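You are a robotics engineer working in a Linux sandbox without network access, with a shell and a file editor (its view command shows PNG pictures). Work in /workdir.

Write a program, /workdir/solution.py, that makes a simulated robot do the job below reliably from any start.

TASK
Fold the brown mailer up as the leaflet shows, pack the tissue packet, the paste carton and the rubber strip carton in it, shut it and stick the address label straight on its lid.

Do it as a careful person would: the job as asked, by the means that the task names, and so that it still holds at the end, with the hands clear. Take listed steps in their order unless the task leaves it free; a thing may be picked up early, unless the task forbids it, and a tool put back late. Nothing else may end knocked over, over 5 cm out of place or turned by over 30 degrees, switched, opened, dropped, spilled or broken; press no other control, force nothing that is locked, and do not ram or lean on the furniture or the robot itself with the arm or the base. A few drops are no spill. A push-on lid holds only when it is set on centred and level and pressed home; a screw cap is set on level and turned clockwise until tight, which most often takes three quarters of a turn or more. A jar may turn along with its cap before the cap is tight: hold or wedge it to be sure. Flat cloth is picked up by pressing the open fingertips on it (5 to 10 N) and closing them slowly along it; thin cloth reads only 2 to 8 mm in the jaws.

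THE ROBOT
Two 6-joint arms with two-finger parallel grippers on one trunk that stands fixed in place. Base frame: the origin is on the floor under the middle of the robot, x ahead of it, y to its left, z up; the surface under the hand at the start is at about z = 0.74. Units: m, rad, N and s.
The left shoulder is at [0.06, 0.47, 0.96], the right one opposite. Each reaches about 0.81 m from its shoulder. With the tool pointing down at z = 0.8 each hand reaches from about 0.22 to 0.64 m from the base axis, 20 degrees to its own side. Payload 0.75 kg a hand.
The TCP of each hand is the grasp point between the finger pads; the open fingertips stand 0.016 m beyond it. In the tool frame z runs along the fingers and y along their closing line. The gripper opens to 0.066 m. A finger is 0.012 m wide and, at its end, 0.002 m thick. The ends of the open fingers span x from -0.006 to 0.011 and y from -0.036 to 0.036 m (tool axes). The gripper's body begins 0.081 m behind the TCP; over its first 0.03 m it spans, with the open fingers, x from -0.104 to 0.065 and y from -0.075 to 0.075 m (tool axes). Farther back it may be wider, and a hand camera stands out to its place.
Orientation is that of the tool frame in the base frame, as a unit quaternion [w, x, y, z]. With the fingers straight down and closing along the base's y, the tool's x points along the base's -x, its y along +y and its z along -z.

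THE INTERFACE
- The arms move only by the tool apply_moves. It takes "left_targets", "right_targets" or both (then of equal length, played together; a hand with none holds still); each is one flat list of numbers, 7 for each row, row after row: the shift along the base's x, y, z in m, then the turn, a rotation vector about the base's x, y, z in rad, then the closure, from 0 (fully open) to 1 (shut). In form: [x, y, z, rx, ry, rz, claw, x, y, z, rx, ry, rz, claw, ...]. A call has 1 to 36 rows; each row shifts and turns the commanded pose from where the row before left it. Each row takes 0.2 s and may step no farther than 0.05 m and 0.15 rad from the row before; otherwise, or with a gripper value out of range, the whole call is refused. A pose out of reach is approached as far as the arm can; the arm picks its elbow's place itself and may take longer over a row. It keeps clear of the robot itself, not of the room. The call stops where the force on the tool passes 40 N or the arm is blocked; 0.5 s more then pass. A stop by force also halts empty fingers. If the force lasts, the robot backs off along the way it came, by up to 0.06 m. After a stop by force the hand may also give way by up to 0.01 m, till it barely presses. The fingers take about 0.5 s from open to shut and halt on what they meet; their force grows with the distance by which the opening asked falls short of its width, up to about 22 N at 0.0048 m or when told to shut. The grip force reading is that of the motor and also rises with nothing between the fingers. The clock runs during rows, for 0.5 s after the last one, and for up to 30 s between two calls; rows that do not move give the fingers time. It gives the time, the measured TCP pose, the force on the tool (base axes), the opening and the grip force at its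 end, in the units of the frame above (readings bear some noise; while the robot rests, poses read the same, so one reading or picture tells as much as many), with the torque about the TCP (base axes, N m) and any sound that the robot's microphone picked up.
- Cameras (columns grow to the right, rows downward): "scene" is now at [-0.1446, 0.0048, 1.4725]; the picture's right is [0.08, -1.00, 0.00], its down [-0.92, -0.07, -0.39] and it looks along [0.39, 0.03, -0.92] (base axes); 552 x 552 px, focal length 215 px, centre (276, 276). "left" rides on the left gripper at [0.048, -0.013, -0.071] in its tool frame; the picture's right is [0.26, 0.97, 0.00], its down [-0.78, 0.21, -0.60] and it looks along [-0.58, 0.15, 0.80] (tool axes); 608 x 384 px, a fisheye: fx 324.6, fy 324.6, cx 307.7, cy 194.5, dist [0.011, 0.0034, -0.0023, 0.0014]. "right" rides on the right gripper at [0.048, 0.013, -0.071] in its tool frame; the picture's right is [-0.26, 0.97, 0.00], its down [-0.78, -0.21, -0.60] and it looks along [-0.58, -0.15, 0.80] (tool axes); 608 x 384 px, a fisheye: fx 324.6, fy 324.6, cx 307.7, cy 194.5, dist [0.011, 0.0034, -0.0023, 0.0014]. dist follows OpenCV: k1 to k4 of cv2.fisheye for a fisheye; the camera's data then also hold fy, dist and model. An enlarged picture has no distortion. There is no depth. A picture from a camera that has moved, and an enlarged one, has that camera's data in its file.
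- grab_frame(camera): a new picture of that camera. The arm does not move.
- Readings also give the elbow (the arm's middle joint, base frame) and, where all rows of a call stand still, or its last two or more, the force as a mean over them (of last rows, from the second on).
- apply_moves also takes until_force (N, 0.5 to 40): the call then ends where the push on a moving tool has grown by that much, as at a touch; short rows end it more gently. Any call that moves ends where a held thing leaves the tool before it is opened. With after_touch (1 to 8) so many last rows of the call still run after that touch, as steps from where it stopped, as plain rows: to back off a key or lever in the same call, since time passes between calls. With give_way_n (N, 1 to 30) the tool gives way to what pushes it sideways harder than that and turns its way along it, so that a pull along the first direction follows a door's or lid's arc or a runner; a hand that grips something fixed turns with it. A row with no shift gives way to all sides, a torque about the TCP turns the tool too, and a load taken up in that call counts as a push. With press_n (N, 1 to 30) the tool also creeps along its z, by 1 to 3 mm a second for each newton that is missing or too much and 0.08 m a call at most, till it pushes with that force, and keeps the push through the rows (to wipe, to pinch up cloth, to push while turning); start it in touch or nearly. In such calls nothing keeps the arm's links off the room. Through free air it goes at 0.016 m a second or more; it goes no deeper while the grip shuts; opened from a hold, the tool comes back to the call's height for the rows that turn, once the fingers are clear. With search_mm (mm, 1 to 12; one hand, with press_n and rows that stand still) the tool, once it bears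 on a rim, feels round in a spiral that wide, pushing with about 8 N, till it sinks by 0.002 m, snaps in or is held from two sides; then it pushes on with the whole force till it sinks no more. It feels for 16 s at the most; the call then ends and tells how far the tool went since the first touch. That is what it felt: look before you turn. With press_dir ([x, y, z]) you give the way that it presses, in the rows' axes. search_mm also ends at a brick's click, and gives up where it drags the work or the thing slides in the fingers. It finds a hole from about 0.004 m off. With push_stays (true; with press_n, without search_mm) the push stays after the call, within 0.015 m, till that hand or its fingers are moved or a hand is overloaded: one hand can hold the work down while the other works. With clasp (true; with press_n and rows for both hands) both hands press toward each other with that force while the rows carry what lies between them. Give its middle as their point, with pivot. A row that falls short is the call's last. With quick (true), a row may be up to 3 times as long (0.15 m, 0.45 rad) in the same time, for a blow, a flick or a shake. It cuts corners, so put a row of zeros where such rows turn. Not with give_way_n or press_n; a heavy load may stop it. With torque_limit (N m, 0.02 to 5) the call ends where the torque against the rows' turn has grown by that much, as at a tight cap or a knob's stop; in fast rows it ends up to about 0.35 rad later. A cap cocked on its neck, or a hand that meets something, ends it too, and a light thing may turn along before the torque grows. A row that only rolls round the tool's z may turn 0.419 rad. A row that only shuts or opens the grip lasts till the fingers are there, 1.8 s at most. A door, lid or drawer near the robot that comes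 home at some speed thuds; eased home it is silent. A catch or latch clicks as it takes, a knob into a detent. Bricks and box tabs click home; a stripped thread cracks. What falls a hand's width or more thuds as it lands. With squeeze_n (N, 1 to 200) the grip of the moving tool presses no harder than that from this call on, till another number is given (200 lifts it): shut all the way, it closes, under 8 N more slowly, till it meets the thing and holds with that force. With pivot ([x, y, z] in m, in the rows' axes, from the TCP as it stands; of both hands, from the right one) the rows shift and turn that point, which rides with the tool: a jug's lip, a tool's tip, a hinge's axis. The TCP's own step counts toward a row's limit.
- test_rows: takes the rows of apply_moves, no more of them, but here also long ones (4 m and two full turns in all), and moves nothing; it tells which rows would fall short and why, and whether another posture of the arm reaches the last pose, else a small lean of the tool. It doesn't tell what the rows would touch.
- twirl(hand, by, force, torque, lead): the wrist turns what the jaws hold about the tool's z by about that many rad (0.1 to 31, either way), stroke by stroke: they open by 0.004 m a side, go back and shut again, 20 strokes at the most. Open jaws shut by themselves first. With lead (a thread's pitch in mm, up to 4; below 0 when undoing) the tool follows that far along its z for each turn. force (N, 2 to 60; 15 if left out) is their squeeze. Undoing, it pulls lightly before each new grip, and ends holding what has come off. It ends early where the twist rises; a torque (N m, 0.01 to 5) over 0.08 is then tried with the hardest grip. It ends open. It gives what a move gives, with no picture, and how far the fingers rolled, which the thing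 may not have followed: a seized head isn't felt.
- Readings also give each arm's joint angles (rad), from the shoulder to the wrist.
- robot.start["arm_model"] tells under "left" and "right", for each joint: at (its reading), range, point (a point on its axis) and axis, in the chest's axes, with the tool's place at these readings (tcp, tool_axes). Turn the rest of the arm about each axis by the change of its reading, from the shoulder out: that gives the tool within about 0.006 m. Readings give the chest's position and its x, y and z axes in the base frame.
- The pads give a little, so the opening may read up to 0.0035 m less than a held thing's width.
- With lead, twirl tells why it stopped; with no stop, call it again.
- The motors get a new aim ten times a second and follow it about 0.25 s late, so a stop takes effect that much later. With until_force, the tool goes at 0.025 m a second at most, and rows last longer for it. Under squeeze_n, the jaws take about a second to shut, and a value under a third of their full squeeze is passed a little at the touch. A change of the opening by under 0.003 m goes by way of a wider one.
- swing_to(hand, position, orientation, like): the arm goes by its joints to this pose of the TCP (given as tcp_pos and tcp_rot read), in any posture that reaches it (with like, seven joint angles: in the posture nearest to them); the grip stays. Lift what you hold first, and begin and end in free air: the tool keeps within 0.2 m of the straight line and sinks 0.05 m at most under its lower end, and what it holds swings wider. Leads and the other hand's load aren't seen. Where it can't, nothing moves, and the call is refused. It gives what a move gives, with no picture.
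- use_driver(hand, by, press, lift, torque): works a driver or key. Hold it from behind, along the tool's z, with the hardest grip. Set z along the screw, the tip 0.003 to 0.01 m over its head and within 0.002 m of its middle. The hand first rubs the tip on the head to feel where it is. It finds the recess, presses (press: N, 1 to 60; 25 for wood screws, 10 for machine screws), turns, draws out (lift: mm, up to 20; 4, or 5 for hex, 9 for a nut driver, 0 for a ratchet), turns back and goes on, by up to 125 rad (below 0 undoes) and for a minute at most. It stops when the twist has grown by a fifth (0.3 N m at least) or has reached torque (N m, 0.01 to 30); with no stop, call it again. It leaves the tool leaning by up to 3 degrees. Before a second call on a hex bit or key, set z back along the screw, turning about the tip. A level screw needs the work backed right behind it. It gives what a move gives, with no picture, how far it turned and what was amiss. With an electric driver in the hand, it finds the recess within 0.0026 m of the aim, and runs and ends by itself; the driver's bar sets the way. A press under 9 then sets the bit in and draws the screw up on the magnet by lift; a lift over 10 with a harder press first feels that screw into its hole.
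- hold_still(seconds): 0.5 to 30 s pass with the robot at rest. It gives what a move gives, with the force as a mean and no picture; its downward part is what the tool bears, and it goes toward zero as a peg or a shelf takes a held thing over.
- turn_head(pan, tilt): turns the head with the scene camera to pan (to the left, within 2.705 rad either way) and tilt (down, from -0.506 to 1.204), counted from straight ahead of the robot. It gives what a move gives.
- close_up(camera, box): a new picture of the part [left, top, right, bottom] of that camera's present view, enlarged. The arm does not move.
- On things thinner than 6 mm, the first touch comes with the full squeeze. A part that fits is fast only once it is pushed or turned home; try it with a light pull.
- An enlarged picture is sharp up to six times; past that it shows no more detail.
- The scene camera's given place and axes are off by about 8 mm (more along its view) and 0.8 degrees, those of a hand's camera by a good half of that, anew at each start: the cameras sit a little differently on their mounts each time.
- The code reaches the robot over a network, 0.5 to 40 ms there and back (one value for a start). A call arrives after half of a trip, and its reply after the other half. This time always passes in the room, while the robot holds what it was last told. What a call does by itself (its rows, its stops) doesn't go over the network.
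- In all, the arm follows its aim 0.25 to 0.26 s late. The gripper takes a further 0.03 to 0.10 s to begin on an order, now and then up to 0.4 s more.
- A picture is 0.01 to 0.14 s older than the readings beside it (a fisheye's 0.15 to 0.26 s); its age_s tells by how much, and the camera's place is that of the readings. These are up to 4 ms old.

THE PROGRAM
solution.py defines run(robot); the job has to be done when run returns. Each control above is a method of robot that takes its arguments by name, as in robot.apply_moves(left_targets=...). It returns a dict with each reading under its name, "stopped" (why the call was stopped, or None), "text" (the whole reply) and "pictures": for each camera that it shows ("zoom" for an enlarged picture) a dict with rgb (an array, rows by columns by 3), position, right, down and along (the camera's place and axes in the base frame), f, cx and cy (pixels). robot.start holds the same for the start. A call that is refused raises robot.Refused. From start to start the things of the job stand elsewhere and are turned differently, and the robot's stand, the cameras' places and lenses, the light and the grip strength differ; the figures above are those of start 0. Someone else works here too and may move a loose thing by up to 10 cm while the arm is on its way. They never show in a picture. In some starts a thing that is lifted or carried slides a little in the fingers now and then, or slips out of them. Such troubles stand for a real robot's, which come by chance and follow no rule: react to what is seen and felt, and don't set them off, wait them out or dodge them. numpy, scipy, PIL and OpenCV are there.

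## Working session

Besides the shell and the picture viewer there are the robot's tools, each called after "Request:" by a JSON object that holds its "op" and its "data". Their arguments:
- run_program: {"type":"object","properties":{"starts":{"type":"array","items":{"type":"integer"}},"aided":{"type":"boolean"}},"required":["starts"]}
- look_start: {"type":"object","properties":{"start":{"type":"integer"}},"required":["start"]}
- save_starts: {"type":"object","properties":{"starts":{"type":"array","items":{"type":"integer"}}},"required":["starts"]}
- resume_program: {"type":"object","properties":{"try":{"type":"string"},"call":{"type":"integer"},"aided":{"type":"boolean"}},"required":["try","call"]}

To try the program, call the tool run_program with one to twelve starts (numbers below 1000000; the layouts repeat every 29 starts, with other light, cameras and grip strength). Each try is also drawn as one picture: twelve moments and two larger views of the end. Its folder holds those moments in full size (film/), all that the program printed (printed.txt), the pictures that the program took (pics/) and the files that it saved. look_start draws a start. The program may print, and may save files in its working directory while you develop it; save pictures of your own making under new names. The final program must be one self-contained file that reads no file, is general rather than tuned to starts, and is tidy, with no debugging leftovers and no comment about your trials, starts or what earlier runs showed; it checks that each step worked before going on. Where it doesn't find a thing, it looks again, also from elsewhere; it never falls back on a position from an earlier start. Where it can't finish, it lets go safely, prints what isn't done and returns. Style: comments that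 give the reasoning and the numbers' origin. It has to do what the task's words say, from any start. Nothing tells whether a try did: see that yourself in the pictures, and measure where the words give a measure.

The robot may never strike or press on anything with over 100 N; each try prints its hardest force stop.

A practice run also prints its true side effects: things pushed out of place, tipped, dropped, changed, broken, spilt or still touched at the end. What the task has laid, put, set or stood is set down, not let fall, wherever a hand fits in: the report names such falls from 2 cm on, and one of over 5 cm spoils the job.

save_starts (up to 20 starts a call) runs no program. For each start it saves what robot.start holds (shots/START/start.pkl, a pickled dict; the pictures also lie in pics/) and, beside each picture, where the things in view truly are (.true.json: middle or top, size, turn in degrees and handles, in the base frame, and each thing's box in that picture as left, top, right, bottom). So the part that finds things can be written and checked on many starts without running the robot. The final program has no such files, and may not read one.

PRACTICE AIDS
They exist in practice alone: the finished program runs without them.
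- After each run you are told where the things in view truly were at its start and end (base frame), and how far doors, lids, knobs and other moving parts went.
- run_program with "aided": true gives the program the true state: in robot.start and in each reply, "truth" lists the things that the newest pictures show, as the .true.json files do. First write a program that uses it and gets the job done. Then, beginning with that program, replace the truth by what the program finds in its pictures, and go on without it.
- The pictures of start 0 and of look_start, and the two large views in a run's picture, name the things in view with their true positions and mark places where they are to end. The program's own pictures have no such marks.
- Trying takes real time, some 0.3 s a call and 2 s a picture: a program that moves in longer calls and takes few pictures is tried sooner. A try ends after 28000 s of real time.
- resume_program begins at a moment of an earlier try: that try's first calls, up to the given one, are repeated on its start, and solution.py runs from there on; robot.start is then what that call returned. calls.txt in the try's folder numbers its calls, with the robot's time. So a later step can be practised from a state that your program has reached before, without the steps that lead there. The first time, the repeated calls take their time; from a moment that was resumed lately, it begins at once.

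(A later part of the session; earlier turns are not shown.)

```bash
cd /workdir; cat src/a_motion.py src/d_mailer.py src/f_fold.py
```

```text
import numpy as np
import cv2
from scipy.ndimage import map_coordinates
from scipy.optimize import least_squares
from scipy.spatial.transform import Rotation

MM = 1e-3
rad = np.radians
EX, EY, EZ = np.eye(3)


class Failed(Exception):
    """A step that could not be done; the text says which."""


def Rx(a):
    c, s = np.cos(a), np.sin(a)
    return np.array([[1, 0, 0], [0, c, -s], [0, s, c]])


def Ry(a):
    c, s = np.cos(a), np.sin(a)
    return np.array([[c, 0, s], [0, 1, 0], [-s, 0, c]])


def Rz(a):
    c, s = np.cos(a), np.sin(a)
    return np.array([[c, -s, 0], [s, c, 0], [0, 0, 1]])


def rotvec(R):
    return Rotation.from_matrix(R).as_rotvec()


def turn(v):
    return cv2.Rodrigues(np.asarray(v, float))[0]


def unit(v):
    v = np.asarray(v, float)
    return v / np.linalg.norm(v)


def wrap(a):
    return (a + np.pi) % (2 * np.pi) - np.pi


def aim(z, y):
    """Tool axes with the fingers along z, closing along y as nearly as can be."""
    z = unit(z)
    y = unit(np.asarray(y, float) - z * np.dot(y, z))
    return np.column_stack([np.cross(y, z), y, z])


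def point(z, top):
    """Tool axes with the fingers along z and the bulky camera bracket (-x) toward `top`."""
    return aim(z, np.cross(top, z))


# ---------------------------------------------------------------- the arms

DOWN = np.diag([-1.0, 1.0, -1.0])
# Link lengths, from robot.start["arm_model"].
UPPER, UPPER_LEAN, FORE, HAND = np.hypot(0.06, 0.3), np.arctan2(0.06, 0.3), 0.2997, 0.1997
WRIST_TO_TOOL = np.array([[0, 0, 1.0], [0, 1, 0], [-1, 0, 0]])
JOINT_LOW = np.array([-3.0, -1.75, 0.30, -2.9, -1.76, -2.9])
JOINT_HIGH = np.array([3.0, 1.16, 3.0, 2.9, 2.12, 2.9])
OPENING = 0.066
# Middle of the shut fingers' end, in tool axes. All hand paths are paths of this point.
TIP = np.array([3.5, 0, 16]) * MM
# From slow sweeps: how far each joint's aim leads it per N m of torque read, the middle of the
# torque readings between which it sticks, and the lead that its friction takes (rad). At the
# shoulder that is 20 mm of dead way in height each time it reverses.
GIVE = np.array([7.5, 8.0, 3.9, 20, 12, 20]) * 1e-3
MID_TORQUE = np.array([0, 0.75, 0.15, 0, 0, 0])
WIND_UP = np.array([3.0, 20, 6.5, 2, 4.2, 1.5]) * 1e-3
ROW_TIME = 0.2


def shoulder(side):
    return np.array([0.06, 0.47 * side, 0.96])


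def forward(side, q):
    """TCP, tool axes, and the axis and a point of each joint."""
    S = shoulder(side)
    R1 = Rz(q[0])
    E = S + R1 @ Ry(q[1]) @ [0.06, 0, 0.3]
    R3 = R1 @ Ry(q[1] + q[2] - np.pi / 2)
    W = E + R3[:, 0] * FORE
    R4 = R3 @ Rx(q[3])
    R5 = R4 @ Ry(q[4])
    R6 = R5 @ Rx(q[5])
    axes = np.array([EZ, R1[:, 1], R1[:, 1], R3[:, 0], R4[:, 1], R5[:, 0]])
    return W + R6[:, 0] * HAND, R6 @ WRIST_TO_TOOL, axes, np.array([S, S, E, W, W, W])


def inverse(side, tcp, R, near=None):
    """Joint angles for a TCP pose, on the wrist's branch nearest to `near`; None out of reach."""
    w = tcp - R[:, 2] * HAND - shoulder(side)
    d = np.linalg.norm(w)
    if not 0.05 < d < UPPER + FORE:
        return None
    q1 = np.arctan2(w[1], w[0])
    q2 = (np.arctan2(np.hypot(w[0], w[1]), w[2]) - UPPER_LEAN
          - np.arccos((UPPER**2 + d * d - FORE**2) / (2 * UPPER * d)))
    q3 = np.pi + UPPER_LEAN - np.arccos((UPPER**2 + FORE**2 - d * d) / (2 * UPPER * FORE))
    M = (Rz(q1) @ Ry(q2 + q3 - np.pi / 2)).T @ R @ WRIST_TO_TOOL.T
    q4, q5, q6 = np.arctan2(M[1, 0], -M[2, 0]), np.arccos(np.clip(M[0, 0], -1, 1)), np.arctan2(M[0, 1], M[0, 2])
    q = np.array([q1, q2, q3, q4, q5, q6])
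    if near is None:
        return q
    flipped = np.array([q1, q2, q3, q4 + np.pi, -q5, q6 + np.pi])
    return min((near + wrap(q - near), near + wrap(flipped - near)), key=lambda v: abs(v - near).sum())


def sag(side, q):
    """Lead that the arm's own weight takes at each joint (masses and rates fitted to readings)."""
    _, R, axes, at = forward(side, q)
    masses = ((0.8, 0.3 * at[1] + 0.7 * at[2], 2), (0.73, 0.45 * at[2] + 0.55 * at[3], 4),
              (0.75, at[3] + R @ [-0.019, 0, 0.095], 6))
    load = sum(m * 9.81 * np.cross(axes, p - at)[:, 2] * (np.arange(6) < n) for m, p, n in masses)
    return load * np.array([0, 3.6, 2.5, 10, 5, 0]) * 1e-3


class Arm:
    """One arm: its readings, their calibration, and the pose it was last sent to."""

    def __init__(self, name, reply):
        self.name, self.side = name, 1 if name == "left" else -1
        self.offset = np.zeros(6)      # true joint angles less the read ones
        self.sense = np.zeros(6)       # way each joint last turned, -1 to 1
        self.mount = None              # the camera's true place and axes in the tool frame
        self.read(reply)
        self.gap = min(self.width, OPENING)
        # Per joint: a constant part of its aim's lead and its wind-up, learnt from each free move.
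        self.lead = np.column_stack([np.zeros(6), WIND_UP])
        self.doubt = np.array([np.diag([0.003, 0.2 * w]) ** 2 for w in WIND_UP])
        self.learnt_at = self.q.copy()
        self.find_aim()
        self.let_be()

    def read(self, reply):
        get = lambda key: np.array(reply[f"{self.name}_{key}"], float)
        q = get("joint angles")[[0, 1, 3, 4, 5, 6]] * ([-1, 1, 1, -1, 1, -1] if self.side > 0 else 1)
        # The TCP is read finer than the joints, so it refines the three large joints.
        tcp, _, axes, points = forward(self.side, q)
        q[:3] += np.linalg.lstsq(np.cross(axes[:3], tcp - points[:3]).T, get("tcp_pos") - tcp, rcond=0.1)[0]
        self.q, self.width = q, float(get("width"))
        force = get("mean force" if f"{self.name}_mean force" in reply else "wrist_force")
        # The force reading stands for the large joints' torques, the moment for the wrist's.
        self.torque = np.r_[np.cross(axes[:3], points[3] - points[:3]) @ force, axes[3:] @ get("moment")]
        self.force = force

    def pose(self):
        """Where the fingertip truly is, and the tool's axes."""
        tcp, R = forward(self.side, self.q + self.offset)[:2]
        return tcp + R @ TIP, R

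    def let_be(self):
        """Take the present pose as the goal, which ends any push."""
        self.goal, self.goal_axes = self.pose()
        self.goal_q, self.loaded_q, self.push = self.q.copy(), self.q.copy(), np.zeros(3)

    def joints(self, tip, R, near=None):
        """Readings that put the fingertip at this pose; None if the arm can't take them."""
        q = inverse(self.side, tip - R @ TIP, R, None if near is None else near + self.offset)
        if q is None:
            return None
        q = q - self.offset
        return q if np.all(q > JOINT_LOW) and np.all(q < JOINT_HIGH) else None

    def error(self):
        """From the fingertip to its goal; against a thing this is the push, about 1 N a mm."""
        return self.goal - self.pose()[0]

    def yields(self, q):
        """How far each joint gives way for each newton at the fingertip."""
        tcp, R, axes, points = forward(self.side, q)
        return GIVE[:, None] * np.cross(axes, tcp + R @ TIP - points)

    def felt(self):
        """The fingertip's push, from how far the joints trail their goals; good to about 2 N."""
        trust = np.array([1, 0.5, 1, 1, 1, 0.3])
        return np.linalg.lstsq(self.yields(self.q) * trust[:, None], (self.loaded_q - self.q) * trust, rcond=None)[0]

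    def find_aim(self):
        """The pose that the motors aim at, from the torques: at the start, and after a stop."""
        self.aim = forward(self.side, self.q + sag(self.side, self.q) + self.lead[:, 0]
                           - (self.torque - MID_TORQUE) * GIVE)[:2]
        self.doubt[:, 0, 0] += 0.002**2

    def learn(self):
        """Kalman step on the leads, from how far a free move ended off its goal."""
        travel = abs(self.q - self.learnt_at).sum()
        self.learnt_at = self.q.copy()
        for j in range(6):
            P = self.doubt[j] + np.diag([0.001 + 0.003 * min(travel, 1), 0.02 * WIND_UP[j]]) ** 2
            h = np.array([1, self.sense[j]])
            gain = P @ h / (h @ P @ h + 0.0007**2)
            self.lead[j] += gain * np.clip(self.goal_q[j] - self.q[j], -0.02, 0.02)
            self.lead[j, 1] = np.clip(self.lead[j, 1], 0.3 * WIND_UP[j], 2 * WIND_UP[j])
            self.doubt[j] = P - np.outer(gain, h @ P)

    def rows(self, path):
        """Rows for apply_moves that take the true fingertip along (tip, axes, gap, push) steps.

        Each joint is aimed past its goal by the lead that weight, friction and the push take.
        """
        tcp, R = self.aim
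        rows = []
        for tip, axes, gap, push in path:
            q = self.joints(tip, axes, self.goal_q)
            if q is None:
                raise Failed(f"the {self.name} hand can't reach {np.round(tip, 3)}")
            loaded = q + self.yields(q) @ push
            self.sense = np.clip(self.sense + (loaded - self.loaded_q) / 0.001, -1, 1)
            tcp2, R2 = forward(self.side, loaded + sag(self.side, q) + self.lead[:, 0] + self.sense * self.lead[:, 1])[:2]
            # A row's limits are 0.05 m and 0.15 rad; what is over goes into the next row.
            shift, spin = tcp2 - tcp, rotvec(R2 @ R.T)
            shift = np.round(shift * min(1, 0.049 / max(np.linalg.norm(shift), 1e-9)), 4)
            spin = np.round(spin * min(1, 0.148 / max(np.linalg.norm(spin), 1e-9)), 3)
            tcp, R = tcp + shift, turn(spin) @ R
            rows += [*shift, *spin, float(np.clip(1 - gap / OPENING, 0, 1))]
            self.goal, self.goal_axes, self.goal_q, self.gap = np.array(tip), axes, q, gap
            self.loaded_q, self.push = loaded, push
        self.aim = tcp, R
        return [float(v) for v in rows]


class Path(list):
    """Steps of one row each, built on from an arm's goal."""

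    def __init__(self, arm):
        super().__init__()
        self.arm, self.end = arm, (arm.goal, arm.goal_axes, arm.gap, arm.push)

    def to(self, tip=None, axes=None, gap=None, push=None, speed=0.12, steps=None):
        p0, R0, g0, f0 = self.end
        f1 = f0 if push is None else np.zeros(3) + push
        p1 = p0 if tip is None else np.asarray(tip, float)
        spin = np.zeros(3) if axes is None else rotvec(axes @ R0.T)
        g1 = g0 if gap is None else gap
        n = steps or int(max(1, np.ceil(np.linalg.norm(p1 - p0) / (speed * ROW_TIME)),
                             np.ceil(np.linalg.norm(spin) / min(0.11, speed)), np.ceil(abs(g1 - g0) / 0.02),
                             np.ceil(np.linalg.norm(f1 - f0) / 3)))
        for k in np.arange(1, n + 1) / n:
            self.append((p0 + (p1 - p0) * k, turn(spin * k) @ R0, g0 + (g1 - g0) * k, f0 + (f1 - f0) * k))
        self.end = self[-1]
        return self

    def by(self, shift, **how):
        return self.to(self.end[0] + shift, **how)

    def wait(self, steps):
        self.extend([self.end] * steps)
        return self


class Rig:
    """The robot's calls, with both arms kept up to date."""

    def __init__(self, robot):
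        self.robot = robot
        self.left, self.right = Arm("left", robot.start), Arm("right", robot.start)
        self.arms = (self.left, self.right)
        self.stopped = None

    def take(self, reply):
        for arm in self.arms:
            arm.read(reply)
        self.stopped = reply["stopped"]

    def play(self, *paths, free=False, **options):
        """Run paths side by side; `free` if they end in free air. False if the robot stopped."""
        n = max(len(p) for p in paths)
        for path in paths:
            path.wait(n - len(path))
        # 33 rows and three still ones, which let the arm come to rest and give a mean force.
        for k in range(0, n, 33):
            targets = {}
            for path in paths:
                rows = path.arm.rows(path[k:k + 33])
                targets[path.arm.name + "_targets"] = rows + [0, 0, 0, 0, 0, 0, rows[-1]] * 3
            self.take(self.robot.apply_moves(**targets, **options))
            if self.stopped:
                for path in paths:
                    path.arm.find_aim()
                    path.arm.let_be()
                return False
        for path in paths if free else ():
            path.arm.learn()
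        return True

    def settle(self, *arms, within=1.0 * MM):
        """In free air, take out what is left between the fingertips and their goals."""
        for _ in range(4):
            off = [arm for arm in arms if np.linalg.norm(arm.error()) > within]
            if not off:
                break
            for arm in off:
                # A joint within an encoder's step (1.5 mrad) of its goal is left as it is.
                miss = arm.goal_q - arm.q
                arm.sense = np.where(abs(miss) > 0.0008, np.sign(miss), 0.7 * arm.sense)
            self.play(*[Path(arm).wait(1) for arm in off], free=True)

    def go(self, *paths, **how):
        """Run paths that end in free air, and settle there."""
        done = self.play(*paths, free=True)
        if done:
            self.settle(*[p.arm for p in paths], **how)
        return done

    def picture(self, camera, box=None):
        if box is None:
            return View(self.robot.grab_frame(camera=camera)["pictures"][camera])
        return View(self.robot.close_up(camera=camera, box=[int(v) for v in box])["pictures"]["zoom"])


# ---------------------------------------------------------------- the mailer's panels

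def mailer_panels():
    """name: (parent, a point on its crease, the crease's axis, outline), all on the flat blank in mm."""
    across = lambda x0, x1, y: [(x0, -y), (x1, -y), (x1, y), (x0, y)]
    panels = {
        "floor": (None, None, None, across(-47.5, 47.5, 93)),
        "front": ("floor", (-47.5, 0), (0, 1), across(-104.6, -47.5, 90)),
        "back": ("floor", (47.5, 0), (0, -1), across(47.5, 105.6, 90)),
        "lid": ("back", (105.6, 0), (0, -1), across(105.6, 197, 82)),
        "tuck": ("lid", (197, 0), (0, -1), [(197, -77.4), (228, -77.4), (243, -70), (250, -55), (250, 55), (243, 70),
                                            (228, 77.4), (197, 77.4)])}
    ear = [(50.5, 90), (102.9, 90), (102, 108), (87.3, 133.1), (54.2, 133.1)]
    wing = [(108, 82), (190.3, 82), (173.2, 130.7), (147.2, 130.7), (131, 119.3), (122, 110.9), (115.5, 103), (110, 92)]
    for name, s in (("left", 1), ("right", -1)):
        for part, parent, y, outline in (
                ("front ear", "front", 90, [(-x, y) for x, y in ear]), ("back ear", "back", 90, ear), ("wing", "lid", 82, wing),
                ("outer", "floor", 93, [(-48.8, 93), (48.8, 93), (48.8, 151), (-48.8, 151)]),
                ("top", name + " outer", 151, [(-47, 151), (47, 151), (47, 158), (-47, 158)]),
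                ("inner", name + " top", 158, [(-44.8, 158), (44.8, 158), (41.8, 213.7), (-41.8, 213.7)])):
            panels[f"{name} {part}"] = parent, (0, y * s), (s, 0), [(x, y * s) for x, y in outline]
    return panels


PANELS = mailer_panels()


def folded(panel, angles):
    """Rotation and shift (mm) that carry a panel from the flat blank to where these angles (degrees) put it."""
    parent, on_crease, axis, _ = PANELS[panel]
    if parent is None:
        return np.eye(3), np.zeros(3)
    R, t = folded(parent, angles)
    p, bend = np.r_[on_crease, CARD / 2], turn(np.r_[axis, 0] * rad(angles.get(panel, 0)))
    return R @ bend, t + R @ (p - bend @ p)


def on_panel(panel, angles, points):
    R, t = folded(panel, angles)
    return np.asarray(points, float) @ R.T + t


# ---------------------------------------------------------------- folding

def leaning(side, out, toward=0, roll=0):
    """Tool axes with the hand leaning `out` to that side and `toward` the robot, rolled first (degrees)."""
    return Rx(rad(-out * side)) @ Ry(rad(-toward)) @ Rz(rad(roll * side)) @ DOWN


class Folder(Cell):

    def hold(self, arm, x, y, axes, force=12):
        """Press shut fingertips on the card. At 18 N the robot's own 40 N stop would trip."""
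        B, axes = self.box, self.box.axes @ axes
        low = CARD + abs(axes[2, 0]) * 5 + abs(axes[2, 1]) * 2
        self.go(Path(arm).to(B(x, y, low + 40), axes, 0).to(B(x, y, low + 5)))
        self.play(Path(arm).to(B(x, y, low - 0.5), speed=0.02).to(push=-EZ * force))

    def let_go(self, arm, back=0.05):
        self.play(Path(arm).to(push=0).by(-arm.goal_axes[:, 2] * back, speed=0.06), free=True)

    def catch_edge(self, arm, edge, out, axes, gap, force):
        """Set one fingertip on the mat beyond a flat panel's edge and press its pad against that edge.

        It must meet the edge while it still bears on the mat, or it rides over the thin card.
        Gives the place where it met the edge.
        """
        B, out = self.box, np.asarray(out, float)
        axes, inward = B.axes @ axes, -B.axes @ out
        finger = axes[:, 1] * gap / 2 * np.sign(axes[:, 1] @ -inward)
        start = B(np.asarray(edge) + out * 7) - finger
        self.go(Path(arm).to(start + EZ * 0.03, axes, gap).to(start + EZ * 0.006))
        self.play(Path(arm).to(start - EZ * MM, speed=0.015).to(push=-EZ * 4))
        start[2] = arm.pose()[0][2]
        self.play(Path(arm).to(start + inward * 0.011, push=inward * 2 - EZ * 5, speed=0.012))
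        self.play(Path(arm).to([*(arm.pose()[0] + inward * 0.5 * MM)[:2], start[2]], push=inward * force - EZ * 5, steps=4))
        return arm.pose()[0] + finger, finger

    def crease_flat_panel(self, arm, panel, edge, out, top, follow, force=5.5, gap=0.034, lean=9):
        """Bend a flat side panel up by its edge to `top` degrees, so that a finger fits under it afterward.

        Only the pad grips the card's edge, and only while it is within 30 degrees of square to it,
        so the hand turns by `follow` of the panel's angle.
        """
        B, out = self.box, unit([*out, 0])
        axes = max((aim(-EZ - out * np.tan(rad(lean)), out * k) for k in (1, -1)), key=lambda R: -R[1, 0] * arm.side - R[0, 0])
        met, finger = self.catch_edge(arm, (*edge, 0), out, axes, gap, force)
        path = Path(arm).to(met - finger, push=B.axes @ out * -force, steps=3)
        for angle in np.linspace(0, top, 19)[1:]:
            R, t = folded(panel, {panel: angle})
            spin = B.axes @ turn(rotvec(R) * follow) @ B.axes.T
            path.to(met + B.axes @ (R @ [*edge, 0] + t - [*edge, 0]) * MM - spin @ finger, spin @ B.axes @ axes,
                    push=B.axes @ R @ (EZ * min(angle / 15, 1.5) - out * force), steps=1)
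        self.play(path.wait(12))
        self.play(Path(arm).by(B.axes @ R @ out * 0.012, push=0, speed=0.04), free=True)
```

```bash
cd /workdir; cat dev/harness.py dev/e4.py; cat runs/031*/printed.txt | tail -40
```

```text
"""Dev only: call counting, checkpoints for resume_program, truth printing."""
import pickle, glob, os, time
from PIL import Image
np.set_printoptions(precision=1, suppress=True, linewidth=200)
class Counted:
    def __init__(s, robot, n=0):
        s._r=robot; s.n=n; s.start=robot.start; s.Refused=robot.Refused; s.truth={}; s.t=0; s.strict=True; s.note(robot.start)
    def note(s,r):
        for t in r.get('truth',[]) or []: s.truth[t['name']]=dict(t,n=s.n)
        s.t=r.get('t',s.t)
    def __getattr__(s,k):
        f=getattr(s._r,k)
        def g(**kw):
            r=f(**kw); s.n+=1; s.note(r)
            if r.get('stopped'):
                print('   STOP call',s.n,r['stopped'][:110])
                if s.strict: raise SystemExit
            if k=='apply_moves' and ('short' in r['text'] or 'reach' in r['text']): print('   TEXT',s.n,[l for l in r['text'].split('\n') if 'short' in l or 'reach' in l][0][:300])
            return r
        return g
def ckpt(c,name):
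    c.take(c.robot.hold_still(seconds=0.5))
    rb=c.robot; c.robot=None
    pickle.dump((rb.n,{k:(v if not isinstance(v,(Arm,tuple)) or k=='head' else None) for k,v in c.__dict__.items() if k not in('left','right','arms')},c.left.__dict__,c.right.__dict__),open(f'ck_{name}.pkl','wb')) if False else None
    import io
    class P(pickle.Pickler):
        def reducer_override(s,o):
            if isinstance(o,type) and globals().get(o.__name__) is o and o.__module__==Arm.__module__: return eval,("__import__('builtins')._G[%r]"%o.__name__,)
            return NotImplemented
    with open(f'ck_{name}.pkl','wb') as f: P(f).dump((rb.n,c))
    c.robot=rb; print(f'CKPT {name} call {rb.n} t={rb.t}')
def restore(robot,run,name,cls=None):
    import builtins; builtins._G=globals()
    n,c=pickle.load(open(glob.glob(f'/workdir/runs/{run}*/ck_{name}.pkl')[0],'rb'))
    if cls: c.__class__=cls
    c.robot=Counted(robot,n); c.take(robot.start)
    for a in c.arms:
        if not hasattr(a,'push'): a.push=np.zeros(3); a.loaded_q=a.goal_q.copy()
    return c
SHORT={'front wall':'F','back wall':'B','lid':'Lid','tuck flap':'Tk','left front ear':'lfe','right front ear':'rfe','left back ear':'lbe','right back ear':'rbe','left outer wall':'lo','left wall top':'lt','left inner wall':'li','right outer wall':'ro','right wall top':'rt','right inner wall':'ri','left lid wing':'lw','right lid wing':'rw'}
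def state(c):
    T=c.robot.truth; out=[]
    for k,v in SHORT.items():
        t=T.get('brown mailer '+k)
        if t and t['n']>=c.robot.n-1 and abs(t['now'])>0.5: out.append(f"{v}={t['now']:.0f}")
    m=T.get('brown mailer')
    if m: out.append('box%s yaw%.0f tilt%s'%(c.blank.local(np.array(m['centre'])).round(0),m['yaw']+90,m['tilt']))
    return ' '.join(out)
def show(c,tag,hands=(),save=True):
    v=c.scene_view(c.box([[-110,160,0],[-110,-160,0],[130,0,150]])); k=len(glob.glob('s_*.png'))
    Image.fromarray(v.rgb).save(f's_{k:02d}_{tag}.png')
    print(tag,'|',state(c),'|',' '.join('%s tip%s err%s w%.1f'%(a.name[0],c.box.local(a.pose()[0]),a.error()/MM,a.width/MM) for a in c.arms if a.goal[2]<0.96))
    for a in hands: Image.fromarray(c.picture(a.name).rgb).save(f's_{k:02d}_{tag}_{a.name[0]}.png')
    return v
def sync_truth(c):
    c.picture('scene'); m=c.robot.truth['brown mailer']; c.box=Frame(*(np.array(m['centre'][:2])+c.truth_off),rad(m['yaw']+90))
def lean(a,out,ahead=0,roll=0):
    return Rx(rad(-out*a.side))@Ry(rad(ahead))@Rz(rad(roll*a.side))@DOWN
def ang(c,k):
    t=c.robot.truth.get('brown mailer '+{v:n for n,v in SHORT.items()}[k])
    return t['now'] if t and t['n']>=c.robot.n-1 else np.nan
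def Fest(a): return a.felt()
def zoom(c,a,p,tag,half=32):
    v=View(c.robot.grab_frame(camera=a.name)['pictures'][a.name]) if not hasattr(c,'_hv') else c._hv
    c._hv=v; v.place,v.axes=camera_pose(a,a.q+a.offset); at=np.clip(v.project(np.asarray(p)),half,v.size-half)
    z=c.picture(a.name,[*(at-half),*(at+half)]); Image.fromarray(z.rgb).save(f"s_{len(glob.glob('s_*.png')):02d}_{tag}.png")
def side_on(s,az,p):
    return point([np.cos(rad(p))*np.sin(rad(az)),-s*np.cos(rad(p))*np.cos(rad(az)),-np.sin(rad(p))],EZ)
def run(robot):
    c=restore(robot,'008','cal',Folder); L,R=c.left,c.right; B=c.box
    a,h=R,L; s=a.side
    c.hold(h,20,0,side_on(-s,45,45),11)
    c.crease_flat_panel(a,a.name+' wing',(126.5,115*s),(-0.68,0.73*s),38,0.35); print(state(c))
    g=0.06; X=132
    fing=lambda ax,g: ax[:,1]*g/2*s
    ax=B.axes@leaning(s,47)
    c.go(Path(a).by([0,0,0.02]).to(B(X,142*s,30)-fing(ax,g),ax,g).to(B(X,135*s,8)-fing(ax,g)))
    c.play(Path(a).to(B(X,135*s,0),speed=0.015,steps=0).to(push=-EZ*3) if False else Path(a).to(B(X,135*s,0)-fing(ax,g),speed=0.015).to(push=-EZ*3))
    P=lambda: B.local(a.pose()[0]+fing(a.pose()[1],a.width))
    z0=P()[2]; print('mat',P(),a.felt())
    for y in(110,90,70):
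        c.play(Path(a).to(B(X,y*s,z0)-fing(ax,g),push=-EZ*2-EY*1.5*s,speed=0.02)); print(y,P(),a.felt(),state(c))
    show(c,'in')
    ckpt(c,'fork')
    for b in range(5,101,5):
        Rw,t=folded('back',{'back':b})
        ax=B.axes@leaning(s,90-np.interp(b,[0,20,70],[43,42,30]))@Rz(rad(b*s))
        c.play(Path(a).to(B(Rw@[X-4*b/100,70*s,0]+t)-fing(ax,g),ax,push=B.axes@Rw@EZ*min(3,b/8),steps=2))
        if b%10==0: print(b,P(),'F',(B.axes@Rw).T@a.felt(),state(c))
        if b in(40,100): show(c,str(b))
    ckpt(c,'up')
rw=1 box[-3.  5.  1.] yaw0 tilt0
mat [ 131.7 -135.7    0.9] [ 0.7  1.3 -2.6]
   STOP call 53 stopped in row 9 (left hand): the force on the tool passed its limit at 40 N (the readings are from after the 
```

```bash
cd /workdir; cat src/b_vision.py src/c_calib.py; cat dev/geo.py dev/chk.py; cat last.sh build.sh
```

```text
# ---------------------------------------------------------------- pictures

class View:
    """A picture with its camera's place and axes (columns: right, down, along)."""

    def __init__(self, data):
        self.rgb = np.asarray(data["rgb"])
        self.place = np.array(data["position"], float)
        self.axes = Rotation.from_matrix(np.array([data["right"], data["down"], data["along"]]).T).as_matrix()
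        self.f = np.array([data["f"], data.get("fy", data["f"])])
        self.centre = np.array([data["cx"], data["cy"]]) - 0.5
        self.dist = data.get("dist")
        self.size = np.array(self.rgb.shape[1::-1])
        self.smooth = cv2.GaussianBlur(self.rgb.astype(np.float32), (0, 0), 0.7)

    def project(self, points, nudge=None):
        """Pixels of points; `nudge` shifts and turns the camera first."""
        place, axes = self.place, self.axes
        if nudge is not None:
            place, axes = place + nudge[:3], turn(nudge[3:6]) @ axes
        P = (points - place) @ axes
        if self.dist is None:
            scale = 1 / np.maximum(P[..., 2], 1e-3)
        else:
            r = np.maximum(np.hypot(P[..., 0], P[..., 1]), 1e-9)
            angle = np.arctan2(r, P[..., 2])
            scale = angle * np.polyval([*self.dist[::-1], 1], angle**2) / r
        return P[..., :2] * scale[..., None] * self.f + self.centre

    def shift(self, nudge):
        self.place, self.axes = self.place + nudge[:3], turn(nudge[3:6]) @ self.axes

    def holds(self, pixels):
        return np.all((pixels > 1) & (pixels < self.size - 2), axis=-1)

    def colours(self, pixels):
        at = [pixels[..., 1], pixels[..., 0]]
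        return np.stack([map_coordinates(self.smooth[..., c], at, order=1, mode="nearest") for c in range(3)], -1)

    def find_edges(self, points, along, inner, reach, strength):
        """Seek each model edge point up to `reach` pixels across its edge.

        `inner` holds points on the thing's side of the edge. strength(far in, in, out, far out)
        rates a place by the colours beside it. Gives: found, pixel, outward normal.
        """
        at = self.project(points)
        tangent = self.project(points + along * 1e-4) - at
        normal = tangent[:, ::-1] * [1, -1] / np.maximum(np.linalg.norm(tangent, axis=1), 1e-9)[:, None]
        normal *= np.sign(np.sum((at - self.project(inner)) * normal, axis=1))[:, None]
        s = np.arange(-reach - 2.5, reach + 2.6, 0.5)
        line = at[:, None] + normal[:, None] * s[:, None]
        c = self.colours(line)
        score = strength(c[:, :-10], c[:, 4:-6], c[:, 6:-4], c[:, 10:]) * self.holds(line[:, 5:-5])
        k = np.clip(score.argmax(1), 1, score.shape[1] - 2)
        a, b, d = (score[np.arange(len(k)), k + j] for j in (-1, 0, 1))
        peak = s[5:-5][k] + 0.5 * np.clip(0.5 * (a - d) / np.minimum(a - 2 * b + d, -1e-6), -1, 1)
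        return b > 6, at + normal * peak[:, None], normal


def redness(c):
    """About 0.12 on card and on the wooden table, -0.15 on the green mat, under any of the lights."""
    return (c[..., 0] - c[..., 1]) / (c[..., 0] + c[..., 1] + 30)


def card_on_mat(far_in, inside, outside, far_out):
    return (inside[..., 0] - outside[..., 0]) * (redness(far_in) > 0.04) * (redness(far_out) < -0.04)


def dark_on_light(far_in, inside, outside, far_out):
    return (outside.max(-1) - inside.max(-1)) * (far_in.max(-1) < 0.6 * far_out.max(-1)) * (far_out.max(-1) > 90)


def robust_fit(residuals, spread, scale, start=None, pull=None):
    """Gauss-Newton with outliers damped beyond `scale` and a prior of this spread about `pull`.

    Gives the unknowns, the residuals, and the information matrix of the data alone.
    """
    spread = np.asarray(spread, float)
    x = np.zeros(len(spread)) if start is None else np.array(start, float)
    pull = np.zeros(len(spread)) if pull is None else pull
    for _ in range(4):
        r = residuals(x)
        J = np.column_stack([(residuals(x + d) - r) / 1e-6 for d in np.eye(len(x)) * 1e-6])
        JW = J.T / (1 + (r / scale) ** 2)
        x = x - np.linalg.solve(JW @ J + np.diag(spread**-2), JW @ r + (x - pull) / spread**2)
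    return x, residuals(x), JW @ J


def fit_camera(view, points, along, inner, strength, reaches, spread):
    """Move the view's camera until the model's edges lie on the picture's.

    Gives the number of edge points that agree within a pixel, and the information matrix.
    """
    moved = np.zeros(6)
    for reach in reaches:
        found, at, normal = view.find_edges(points, along, inner, reach, strength)
        if found.sum() < 12:
            return 0, None
        across = lambda x: np.sum((view.project(points[found], x) - at[found]) * normal[found], axis=1)
        x, r, information = robust_fit(across, spread, max(0.7, reach / 4), pull=-moved)
        view.shift(x)
        moved += x
    return int(np.sum(abs(r) < 1)), information


# ---------------------------------------------------------------- the flat blank

MAT_Z = 0.749
CARD = 2.6     # mm
# Left half of the blank's outline in mm from the floor panel's middle, measured in rectified
# pictures, in pieces that run with the card on their right. The last two are the slot's sides.
OUTLINE = [
    [(-102.9, 90), (-102, 108), (-87.3, 133.1), (-54.2, 133.1)],
    [(-48.8, 128), (-48.8, 151)],
    [(-44.8, 153), (-41.8, 213.7), (-10, 213.7)],
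    [(10, 213.7), (41.8, 213.7), (44.8, 153)],
    [(48.8, 151), (48.8, 128)],
    [(54.2, 133.1), (87.3, 133.1), (102, 108), (102.9, 90)],
    [(110, 92), (115.5, 103), (122, 110.9), (131, 119.3), (147.2, 130.7), (173.2, 130.7), (190.3, 82)],
    [(197, 77.4), (226, 77.4)],
    [(-11, 84.3), (11, 84.3)],
    [(11, 88.9), (-11, 88.9)]]


class Frame:
    """A frame that lies on the mat; its own coordinates are in mm, z up from the mat."""

    def __init__(self, x, y, yaw=0.0):
        self.origin, self.yaw, self.axes = np.array([x, y, MAT_Z]), yaw, Rz(yaw)

    def __call__(self, *xyz):
        local = np.asarray(xyz[0] if len(xyz) == 1 else xyz, float)
        return self.origin + local @ self.axes.T * MM

    def local(self, points):
        return (points - self.origin) @ self.axes / MM


def outline_edges(frame):
    """Points every 3 mm on the flat blank's upper edge, their tangents, and points just inside."""
    rows = []
    for piece in OUTLINE:
        for a, b in zip(np.array(piece), np.array(piece[1:])):
            length, t = np.linalg.norm(b - a), unit(b - a)
            for s in np.linspace(2.5, length - 2.5, max(1, int((length - 4) / 3))):
                p = a + t * s
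                rows.append([[*p, CARD], [*(p + t), CARD], [p[0] + t[1], p[1] - t[0], CARD]])
    rows = frame(np.concatenate([rows, np.array(rows) * [1, -1, 1]]))
    return rows[:, 0], (rows[:, 1] - rows[:, 0]) / MM, rows[:, 2]


def outline_match(view, frame, margin, nudges):
    """For each nudge of the camera, how much card lies inside the outline and mat outside it."""
    points, _, inner = (v[::3] for v in outline_edges(frame))
    red = redness(view.smooth)
    kind = (red > 0.04) * 1.0 - (red < -0.04)
    scores = []
    for nudge in nudges:
        total = 0
        for sign in (1, -1):
            at = view.project(points + (inner - points) * margin * sign, nudge)
            at = at[view.holds(at)].round().astype(int)
            total += sign * kind[at[:, 1], at[:, 0]].sum()
        scores.append(total)
    return np.array(scores)


def finger_edges(gap):
    """Points on the outlines of both fingers as their camera sees them, in tool axes.

    The tip's corners and the edges' slopes were triangulated from pictures at several openings.
    """
    rows = []
    for s in (1, -1):
        y = gap / 2
        for start, way, lengths in (((8.4 * MM, y, 16 * MM), (-1, 0, 0), np.linspace(1.5, 8.3, 8)),
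                                    ((-1.4 * MM, y, 16 * MM), (-0.356, 0.098, -1), np.linspace(2, 35, 16)),
                                    ((8.4 * MM, y + 2 * MM, 16 * MM), (0.203, 0.429, -1), np.linspace(2, 30, 16))):
            for length in lengths * MM:
                rows.append(np.array([start + np.array(way) * length, unit(way), (2 * MM, y + 4 * MM, -5 * MM)]) * [1, s, 1])
    return tuple(np.array(rows).transpose(1, 0, 2))


# ---------------------------------------------------------------- calibration

def nominal_mount(side):
    """The hand camera's given place and axes in the tool frame."""
    axes = [[0.2562 * side, 0.9666, 0], [-0.776, 0.2054 * side, -0.5964], [-0.5765, 0.1531 * side, 0.8027]]
    return np.array([48.2, -12.75 * side, -71.4]) * MM, Rotation.from_matrix(np.array(axes).T).as_matrix()


def camera_pose(arm, q):
    tcp, R = forward(arm.side, q)[:2]
    return tcp + R @ arm.mount[0], R @ arm.mount[1]


class Cell(Rig):
    """The robot with its cameras and joints calibrated against the blank."""

    def __init__(self, robot):
        super().__init__(robot)
        self.head = None       # the scene camera's calibrated place and axes
        self.head_view = None
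        self.blank = None      # where the blank lay at first
        self.box = None        # where the mailer's floor is now

    def hand_view(self, arm, box=None):
        view = self.picture(arm.name)
        view.place, view.axes = camera_pose(arm, arm.q + arm.offset)
        return view

    def scene_view(self, points):
        """An enlarged picture from the head that takes in these points."""
        at = self.head_view.project(np.asarray(points))
        half = np.clip(np.ptp(at, axis=0).max() / 2 + 2, 46, 275)     # 46: sixfold, the sharpest
        middle = np.clip((at.min(0) + at.max(0)) / 2, half, self.head_view.size - half)
        view = self.picture("scene", [*(middle - half), *(middle + half)])
        if self.head is not None:
            view.place, view.axes = self.head
        return view

    def aside(self, *arms):
        """Hands up and out to their own sides, where they hide nothing from the head."""
        paths = []
        for arm in arms or self.arms:
            path = Path(arm)
            path.by(EZ * max(0.0, 0.9 - arm.goal[2]))
            paths.append(path.to([0.27, 0.43 * arm.side, 0.97], Rx(rad(-15 * arm.side)) @ DOWN, speed=0.16))
        self.play(*paths, free=True)

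    def find_blank(self):
        """The blank's place as the uncalibrated head camera has it."""
        self.take(self.robot.turn_head(pan=0.0, tilt=0.95))
        self.head_view = self.picture("scene")
        frame = Frame(0.33, 0)
        for reach_x, reach_y, step, margin in ((0.2, 0.25, 0.008, 8), (0.012, 0.012, 0.002, 3)):
            view = self.scene_view([frame(-110 - reach_x / MM, 220 + reach_y / MM, 0),
                                    frame(255 + reach_x / MM, -220 - reach_y / MM, 0),
                                    frame(-110 - reach_x / MM, -220 - reach_y / MM, 0)])
            shifts = np.array([[x, y, 0, 0, 0, 0] for x in np.arange(-reach_x, reach_x, step)
                               for y in np.arange(-reach_y, reach_y, step)])
            best = shifts[outline_match(view, frame, margin, shifts).argmax()]
            frame = Frame(*(frame.origin - best[:3])[:2])
        place, axes = view.place, view.axes
        agree, _ = fit_camera(view, *outline_edges(frame), card_on_mat, (16, 10, 6, 3, 2),
                              [0.03, 0.03, 0.008, 0.015, 0.015, 0.2])
        if agree < 90:
            raise Failed("the flat mailer wasn't found")
        # Carry the fitted blank back into the frame of the camera's given pose.
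        back = axes @ view.axes.T
        origin = place + back @ (frame.origin - view.place)
        self.blank = Frame(origin[0], origin[1], np.arctan2(back[1, 0], back[0, 0]))

    def calibrate_mount(self, arm):
        """Find the hand camera's place on the hand from the outline of its open fingers."""
        view = self.picture(arm.name)
        view.place, view.axes = nominal_mount(arm.side)
        agree, _ = fit_camera(view, *finger_edges(arm.width), dark_on_light, (45, 35, 25, 15, 8, 4, 3),
                              [0.015] * 3 + [0.012] * 3)
        if agree >= 55:
            arm.mount = view.place, view.axes
        return agree >= 55

    def sight_blank(self, arm, first):
        """Joint readings, the hand camera's pose as the blank's outline gives it, and its certainty."""
        view = self.hand_view(arm)
        if first:
            # The wrist's roll may be read 6 degrees off: search before fitting.
            tcp, R = forward(arm.side, arm.q + arm.offset)[:2]
            nudges = np.array([[*(tcp + turn(R[:, 2] * a) @ (view.place - tcp) - view.place + [x, y, 0]), *(R[:, 2] * a)]
                               for a in np.arange(-0.16, 0.17, 0.04) for x in np.arange(-0.035, 0.036, 0.007)
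                               for y in np.arange(-0.035, 0.036, 0.007)])
            view.shift(nudges[outline_match(view, self.blank, 6, nudges).argmax()])
        agree, information = fit_camera(view, *outline_edges(self.blank), card_on_mat, (24, 16, 10, 6, 3, 3),
                                        [0.03] * 3 + [0.1] * 3)
        return (arm.q.copy(), view.place, view.axes, information) if agree >= 70 else None

    def solve_offsets(self, sights):
        """Joint offsets of both arms and the blank's true place that best explain the sights."""
        blank, terms = self.blank, []
        for k, arm in enumerate(self.arms):
            for q, place, axes, information in sights[arm.name]:
                # The picture's own doubt (0.4 px), and some 1.5 to 3 mrad of play in each joint.
                _, _, ax, at = forward(arm.side, q)
                J = np.r_[np.cross(ax, place - at).T, ax.T] * [0.001, 0.001, 0.001, 0.003, 0.003, 0.003]
                doubt = 0.16 * np.linalg.inv(information + np.eye(6)) + J @ J.T
                terms.append((k, arm, q, place, axes, np.linalg.cholesky(np.linalg.inv(doubt)).T))

        def misfit(x):
            out = []
            for k, arm, q, place, axes, weight in terms:
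                p, R = camera_pose(arm, q + x[6 * k:6 * k + 6])
                seen = blank.origin + [x[12], x[13], 0] + Rz(x[14]) @ (place - blank.origin)
                out.append(weight @ np.r_[seen - p, rotvec(Rz(x[14]) @ axes @ R.T)])
            return np.concatenate(out)

        x, r, _ = robust_fit(misfit, [0.01, 0.02, 0.02, 0.04, 0.04, 0.08] * 2 + [0.015, 0.015, 0.02], 3)
        return x, r

    def calibrate(self):
        """Look at the blank from working postures, and learn the arms' and cameras' errors from it."""
        self.aside()
        self.find_blank()
        sights = {arm.name: [] for arm in self.arms}
        # Tip (x, y, z in mm, y to the hand's own side), lean outward, lean forward, roll (degrees).
        postures = [(10, 130, 130, 25, 0, 0), (30, 115, 80, 30, 10, 30), (20, 110, 70, 45, 0, -30),
                    (10, 120, 60, 30, -20, 70), (40, 110, 60, 35, 15, -75), (110, 110, 70, 35, -20, 0),
                    (-10, 125, 60, 15, 10, 10), (80, 120, 80, 50, -10, 45)]
        for x, y, z, out, ahead, roll in postures:
            paths = []
            for arm in self.arms:
                tip = self.blank(x, y * arm.side, z)
                for more in range(0, 40, 5):
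                    axes = Rx(rad(-(out + more) * arm.side)) @ Ry(rad(ahead)) @ Rz(rad(roll * arm.side)) @ DOWN
                    q = arm.joints(tip, axes)
                    if q is not None and q[2] > 0.55:
                        paths.append(Path(arm).to(tip, axes, OPENING, speed=0.15))
                        break
            self.play(*paths, free=True)
            for arm in self.arms:
                if arm.mount is None and not self.calibrate_mount(arm):
                    continue
                sight = self.sight_blank(arm, first=not sights[arm.name])
                if sight:
                    sights[arm.name].append(sight)
            if any(sights.values()):
                found, misfit = self.solve_offsets(sights)
                for k, arm in enumerate(self.arms):
                    arm.offset = found[6 * k:6 * k + 6]
                    arm.let_be()
        if min(len(s) for s in sights.values()) < 4:
            raise Failed("the hand cameras couldn't be calibrated on the mailer")
        self.sights, self.misfit = sights, misfit
        self.blank = self.box = Frame(*(self.blank.origin[:2] + found[12:14]), self.blank.yaw + found[14])
        self.aside()
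        self.calibrate_head()

    def calibrate_head(self):
        view = self.scene_view(self.blank([[-110, 220, 0], [-110, -220, 0], [255, 0, 0]]))
        shifts = np.array([[x, y, 0, 0, 0, 0] for x in np.arange(-0.04, 0.04, 0.003) for y in np.arange(-0.04, 0.04, 0.003)])
        view.shift(shifts[outline_match(view, self.blank, 4, shifts).argmax()])
        agree, _ = fit_camera(view, *outline_edges(self.blank), card_on_mat, (16, 10, 6, 3, 2), [0.04] * 3 + [0.06] * 3)
        if agree < 90:
            raise Failed("the head camera couldn't be calibrated on the mailer")
        self.head = self.head_view.place, self.head_view.axes = view.place, view.axes
"""Dev only: clearance checker. Everything in the box frame, mm."""
from scipy.spatial import ConvexHull
def _box(x,y,z): return np.array([[a,b,c] for a in x for b in y for c in z],float)
def hand_parts(side,gap):
    P={}
    sec=[(16,-1.6,8.4,0,2),(-30,-18,17.7,4.5,21),(-38,-21,19.5,5.3,23.6),(-47,-27,26,6.2,25.5),(-55,-27,26,7,26),(-75,-20,17,7,26)]
    for s in(1,-1): P['f+' if s>0 else 'f-']=np.array([[x,s*(y+gap/2),z] for z,x0,x1,y0,y1 in sec for x in(x0,x1) for y in(y0,y1)])
    P['rail']=_box((-20,17),(-75,75),(-74,-97)); P['plate']=_box((-36,29),(-60,60),(-94,-97))
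    P['motor']=_box((-38,10),(-21,21),(-86,-132)); P['wrist']=_box((-22,22),(-33,33),(-132,-225))
    P['d405']=np.array([[x,y,z] for x,z in((-105,-96),(-115,-118),(-73,-137),(-62,-115),(-38,-115),(-38,-133)) for y in(-21,21)],float)
    P['eye']=np.array([[x,y-13*side,z] for x,z in((54,-72),(63,-83),(52,-94),(17,-90),(17,-84),(42,-81)) for y in(-11,11)],float)
    return P
def _pts(V,step=5):
    H=ConvexHull(V); out=[V]
    for t in H.simplices:
        for i,j in((0,1),(1,2),(2,0)):
            a,b=V[t[i]],V[t[j]]; out.append(np.linspace(a,b,int(np.linalg.norm(b-a)/step)+2))
    return np.concatenate(out),H.equations
_HC={}
def hand_at(side,tip,R,gap):
    k=(side,round(gap))
    if k not in _HC: _HC[k]={n:_pts(V) for n,V in hand_parts(side,k[1]).items()}
    o=np.asarray(tip)-R@(TIP/MM); out={}
    for n,(p,E) in _HC[k].items():
        N=E[:,:3]@R.T; out[n]=(p@R.T+o,np.c_[N,E[:,3]-N@o])
    return out
def _panels():
    P={'floor':(None,None,[(-47.5,-93),(47.5,-93),(47.5,93),(-47.5,93)]),
       'F':('floor',((-47.5,0),(0,1)),[(-47.5,-90),(-47.5,90),(-104.6,90),(-104.6,-90)]),
       'B':('floor',((47.5,0),(0,-1)),[(47.5,-90),(47.5,90),(105.6,90),(105.6,-90)]),
       'Lid':('B',((105.6,0),(0,-1)),[(105.6,-82),(105.6,82),(197,82),(197,-82)]),
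       'Tk':('Lid',((197,0),(0,-1)),[(197,-77.4),(197,77.4),(228,77.4),(243,70),(250,55),(250,-55),(243,-70),(228,-77.4)])}
    for n,s in(('l',1),('r',-1)):
        m=lambda pts,k=1:[(x*k,y*s) for x,y in pts]; h=lambda y:((0,y*s),(s,0))
        ear=[(50.5,90),(54.2,133.1),(87.3,133.1),(102,108),(102.9,90)]
        P[n+'fe']=('F',h(90),m(ear,-1)); P[n+'be']=('B',h(90),m(ear))
        P[n+'w']=('Lid',h(82),m([(108,82),(110,92),(115.5,103),(122,110.9),(131,119.3),(147.2,130.7),(173.2,130.7),(190.3,82)]))
        P[n+'o']=('floor',h(93),m([(-48.8,93),(48.8,93),(48.8,151),(-48.8,151)]))
        P[n+'t']=(n+'o',h(151),m([(-47,151),(47,151),(47,158),(-47,158)]))
        P[n+'i']=(n+'t',h(158),m([(-44.8,158),(44.8,158),(41.8,213.7),(-41.8,213.7)]))
    return P
PAN=_panels()
def panel_pose(n,A):
    par,h,_=PAN[n]
    if par is None: return np.eye(3),np.zeros(3)
    R0,t0=panel_pose(par,A); p=np.r_[h[0],1.3]; Rh=turn(np.r_[h[1],0]*rad(A.get(n,0)))
    return R0@Rh,t0+R0@(p-Rh@p)
_PC={n:_pts(np.array([[x,y,z] for x,y in v[2] for z in(0,2.6)]),3) for n,v in PAN.items()}
def box_at(A):
    out={}
    for n,(p,E) in _PC.items():
        R,t=panel_pose(n,A); N=E[:,:3]@R.T; out[n]=(p@R.T+t,np.c_[N,E[:,3]-N@t])
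    return out
def room(bx=340,shift=(0,0)):
    s=np.r_[shift,0]
    return {'mat':_pts(_box((-400,400),(-600,600),(-50,0)),999),'feeder':_pts(_box((82,180),(-368,-272),(0,78))-s),'label':_pts(_box((49,95),(-358,-282),(73,76))-s),
            'platform':_pts(_box((-500,168-bx),(-600,600),(105,145)),10)}
def gap_between(a,b):
    return min((a[0]@b[1][:,:3].T+b[1][:,3]).max(1).min(),(b[0]@a[1][:,:3].T+a[1][:,3]).max(1).min())
def near(A,B,lim=6,skip=()):
    out=[]
    for n,a in A.items():
        for m,b in B.items():
            if (n,m) in skip or np.any(a[0].min(0)-b[0].max(0)>lim) or np.any(b[0].min(0)-a[0].max(0)>lim): continue
            d=gap_between(a,b)
            if d<lim: out.append((round(d),n,m))
    return ' '.join('%s/%s:%d'%(n,m,d) for d,n,m in sorted(out))
import sys,glob
exec(''.join(open(f).read() for f in sorted(glob.glob('/workdir/src/*.py')))+open('/workdir/dev/harness.py').read()+open('/workdir/dev/geo.py').read())
class A_: 
    def __init__(s,side): s.side=side
aL,aR=A_(1),A_(-1)
def reach(side,tip,ax,bx,by):
    q=inverse(side,np.array([bx,by,749])*MM+np.asarray(tip)*MM-ax@TIP,ax)
    return None if q is None else q.round(2)
#!/bin/bash
# montage of the last run's s_*.png (optional: glob, cols, width)
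cd /workdir; rm -f my/a.png; R=${R:-$(ls -d runs/* | tail -1)}; python3 mont.py my/a.png ${2:-4} ${3:-350} $(eval ls $R/s_${1:-*}.png)
#!/bin/bash
# ./build.sh [dev script]  -> solution.py
cd /workdir
if [ -n "$1" ]; then cat src/*.py dev/harness.py "$1" > solution.py; else cat src/*.py > solution.py; fi
python3 -m py_compile solution.py
```

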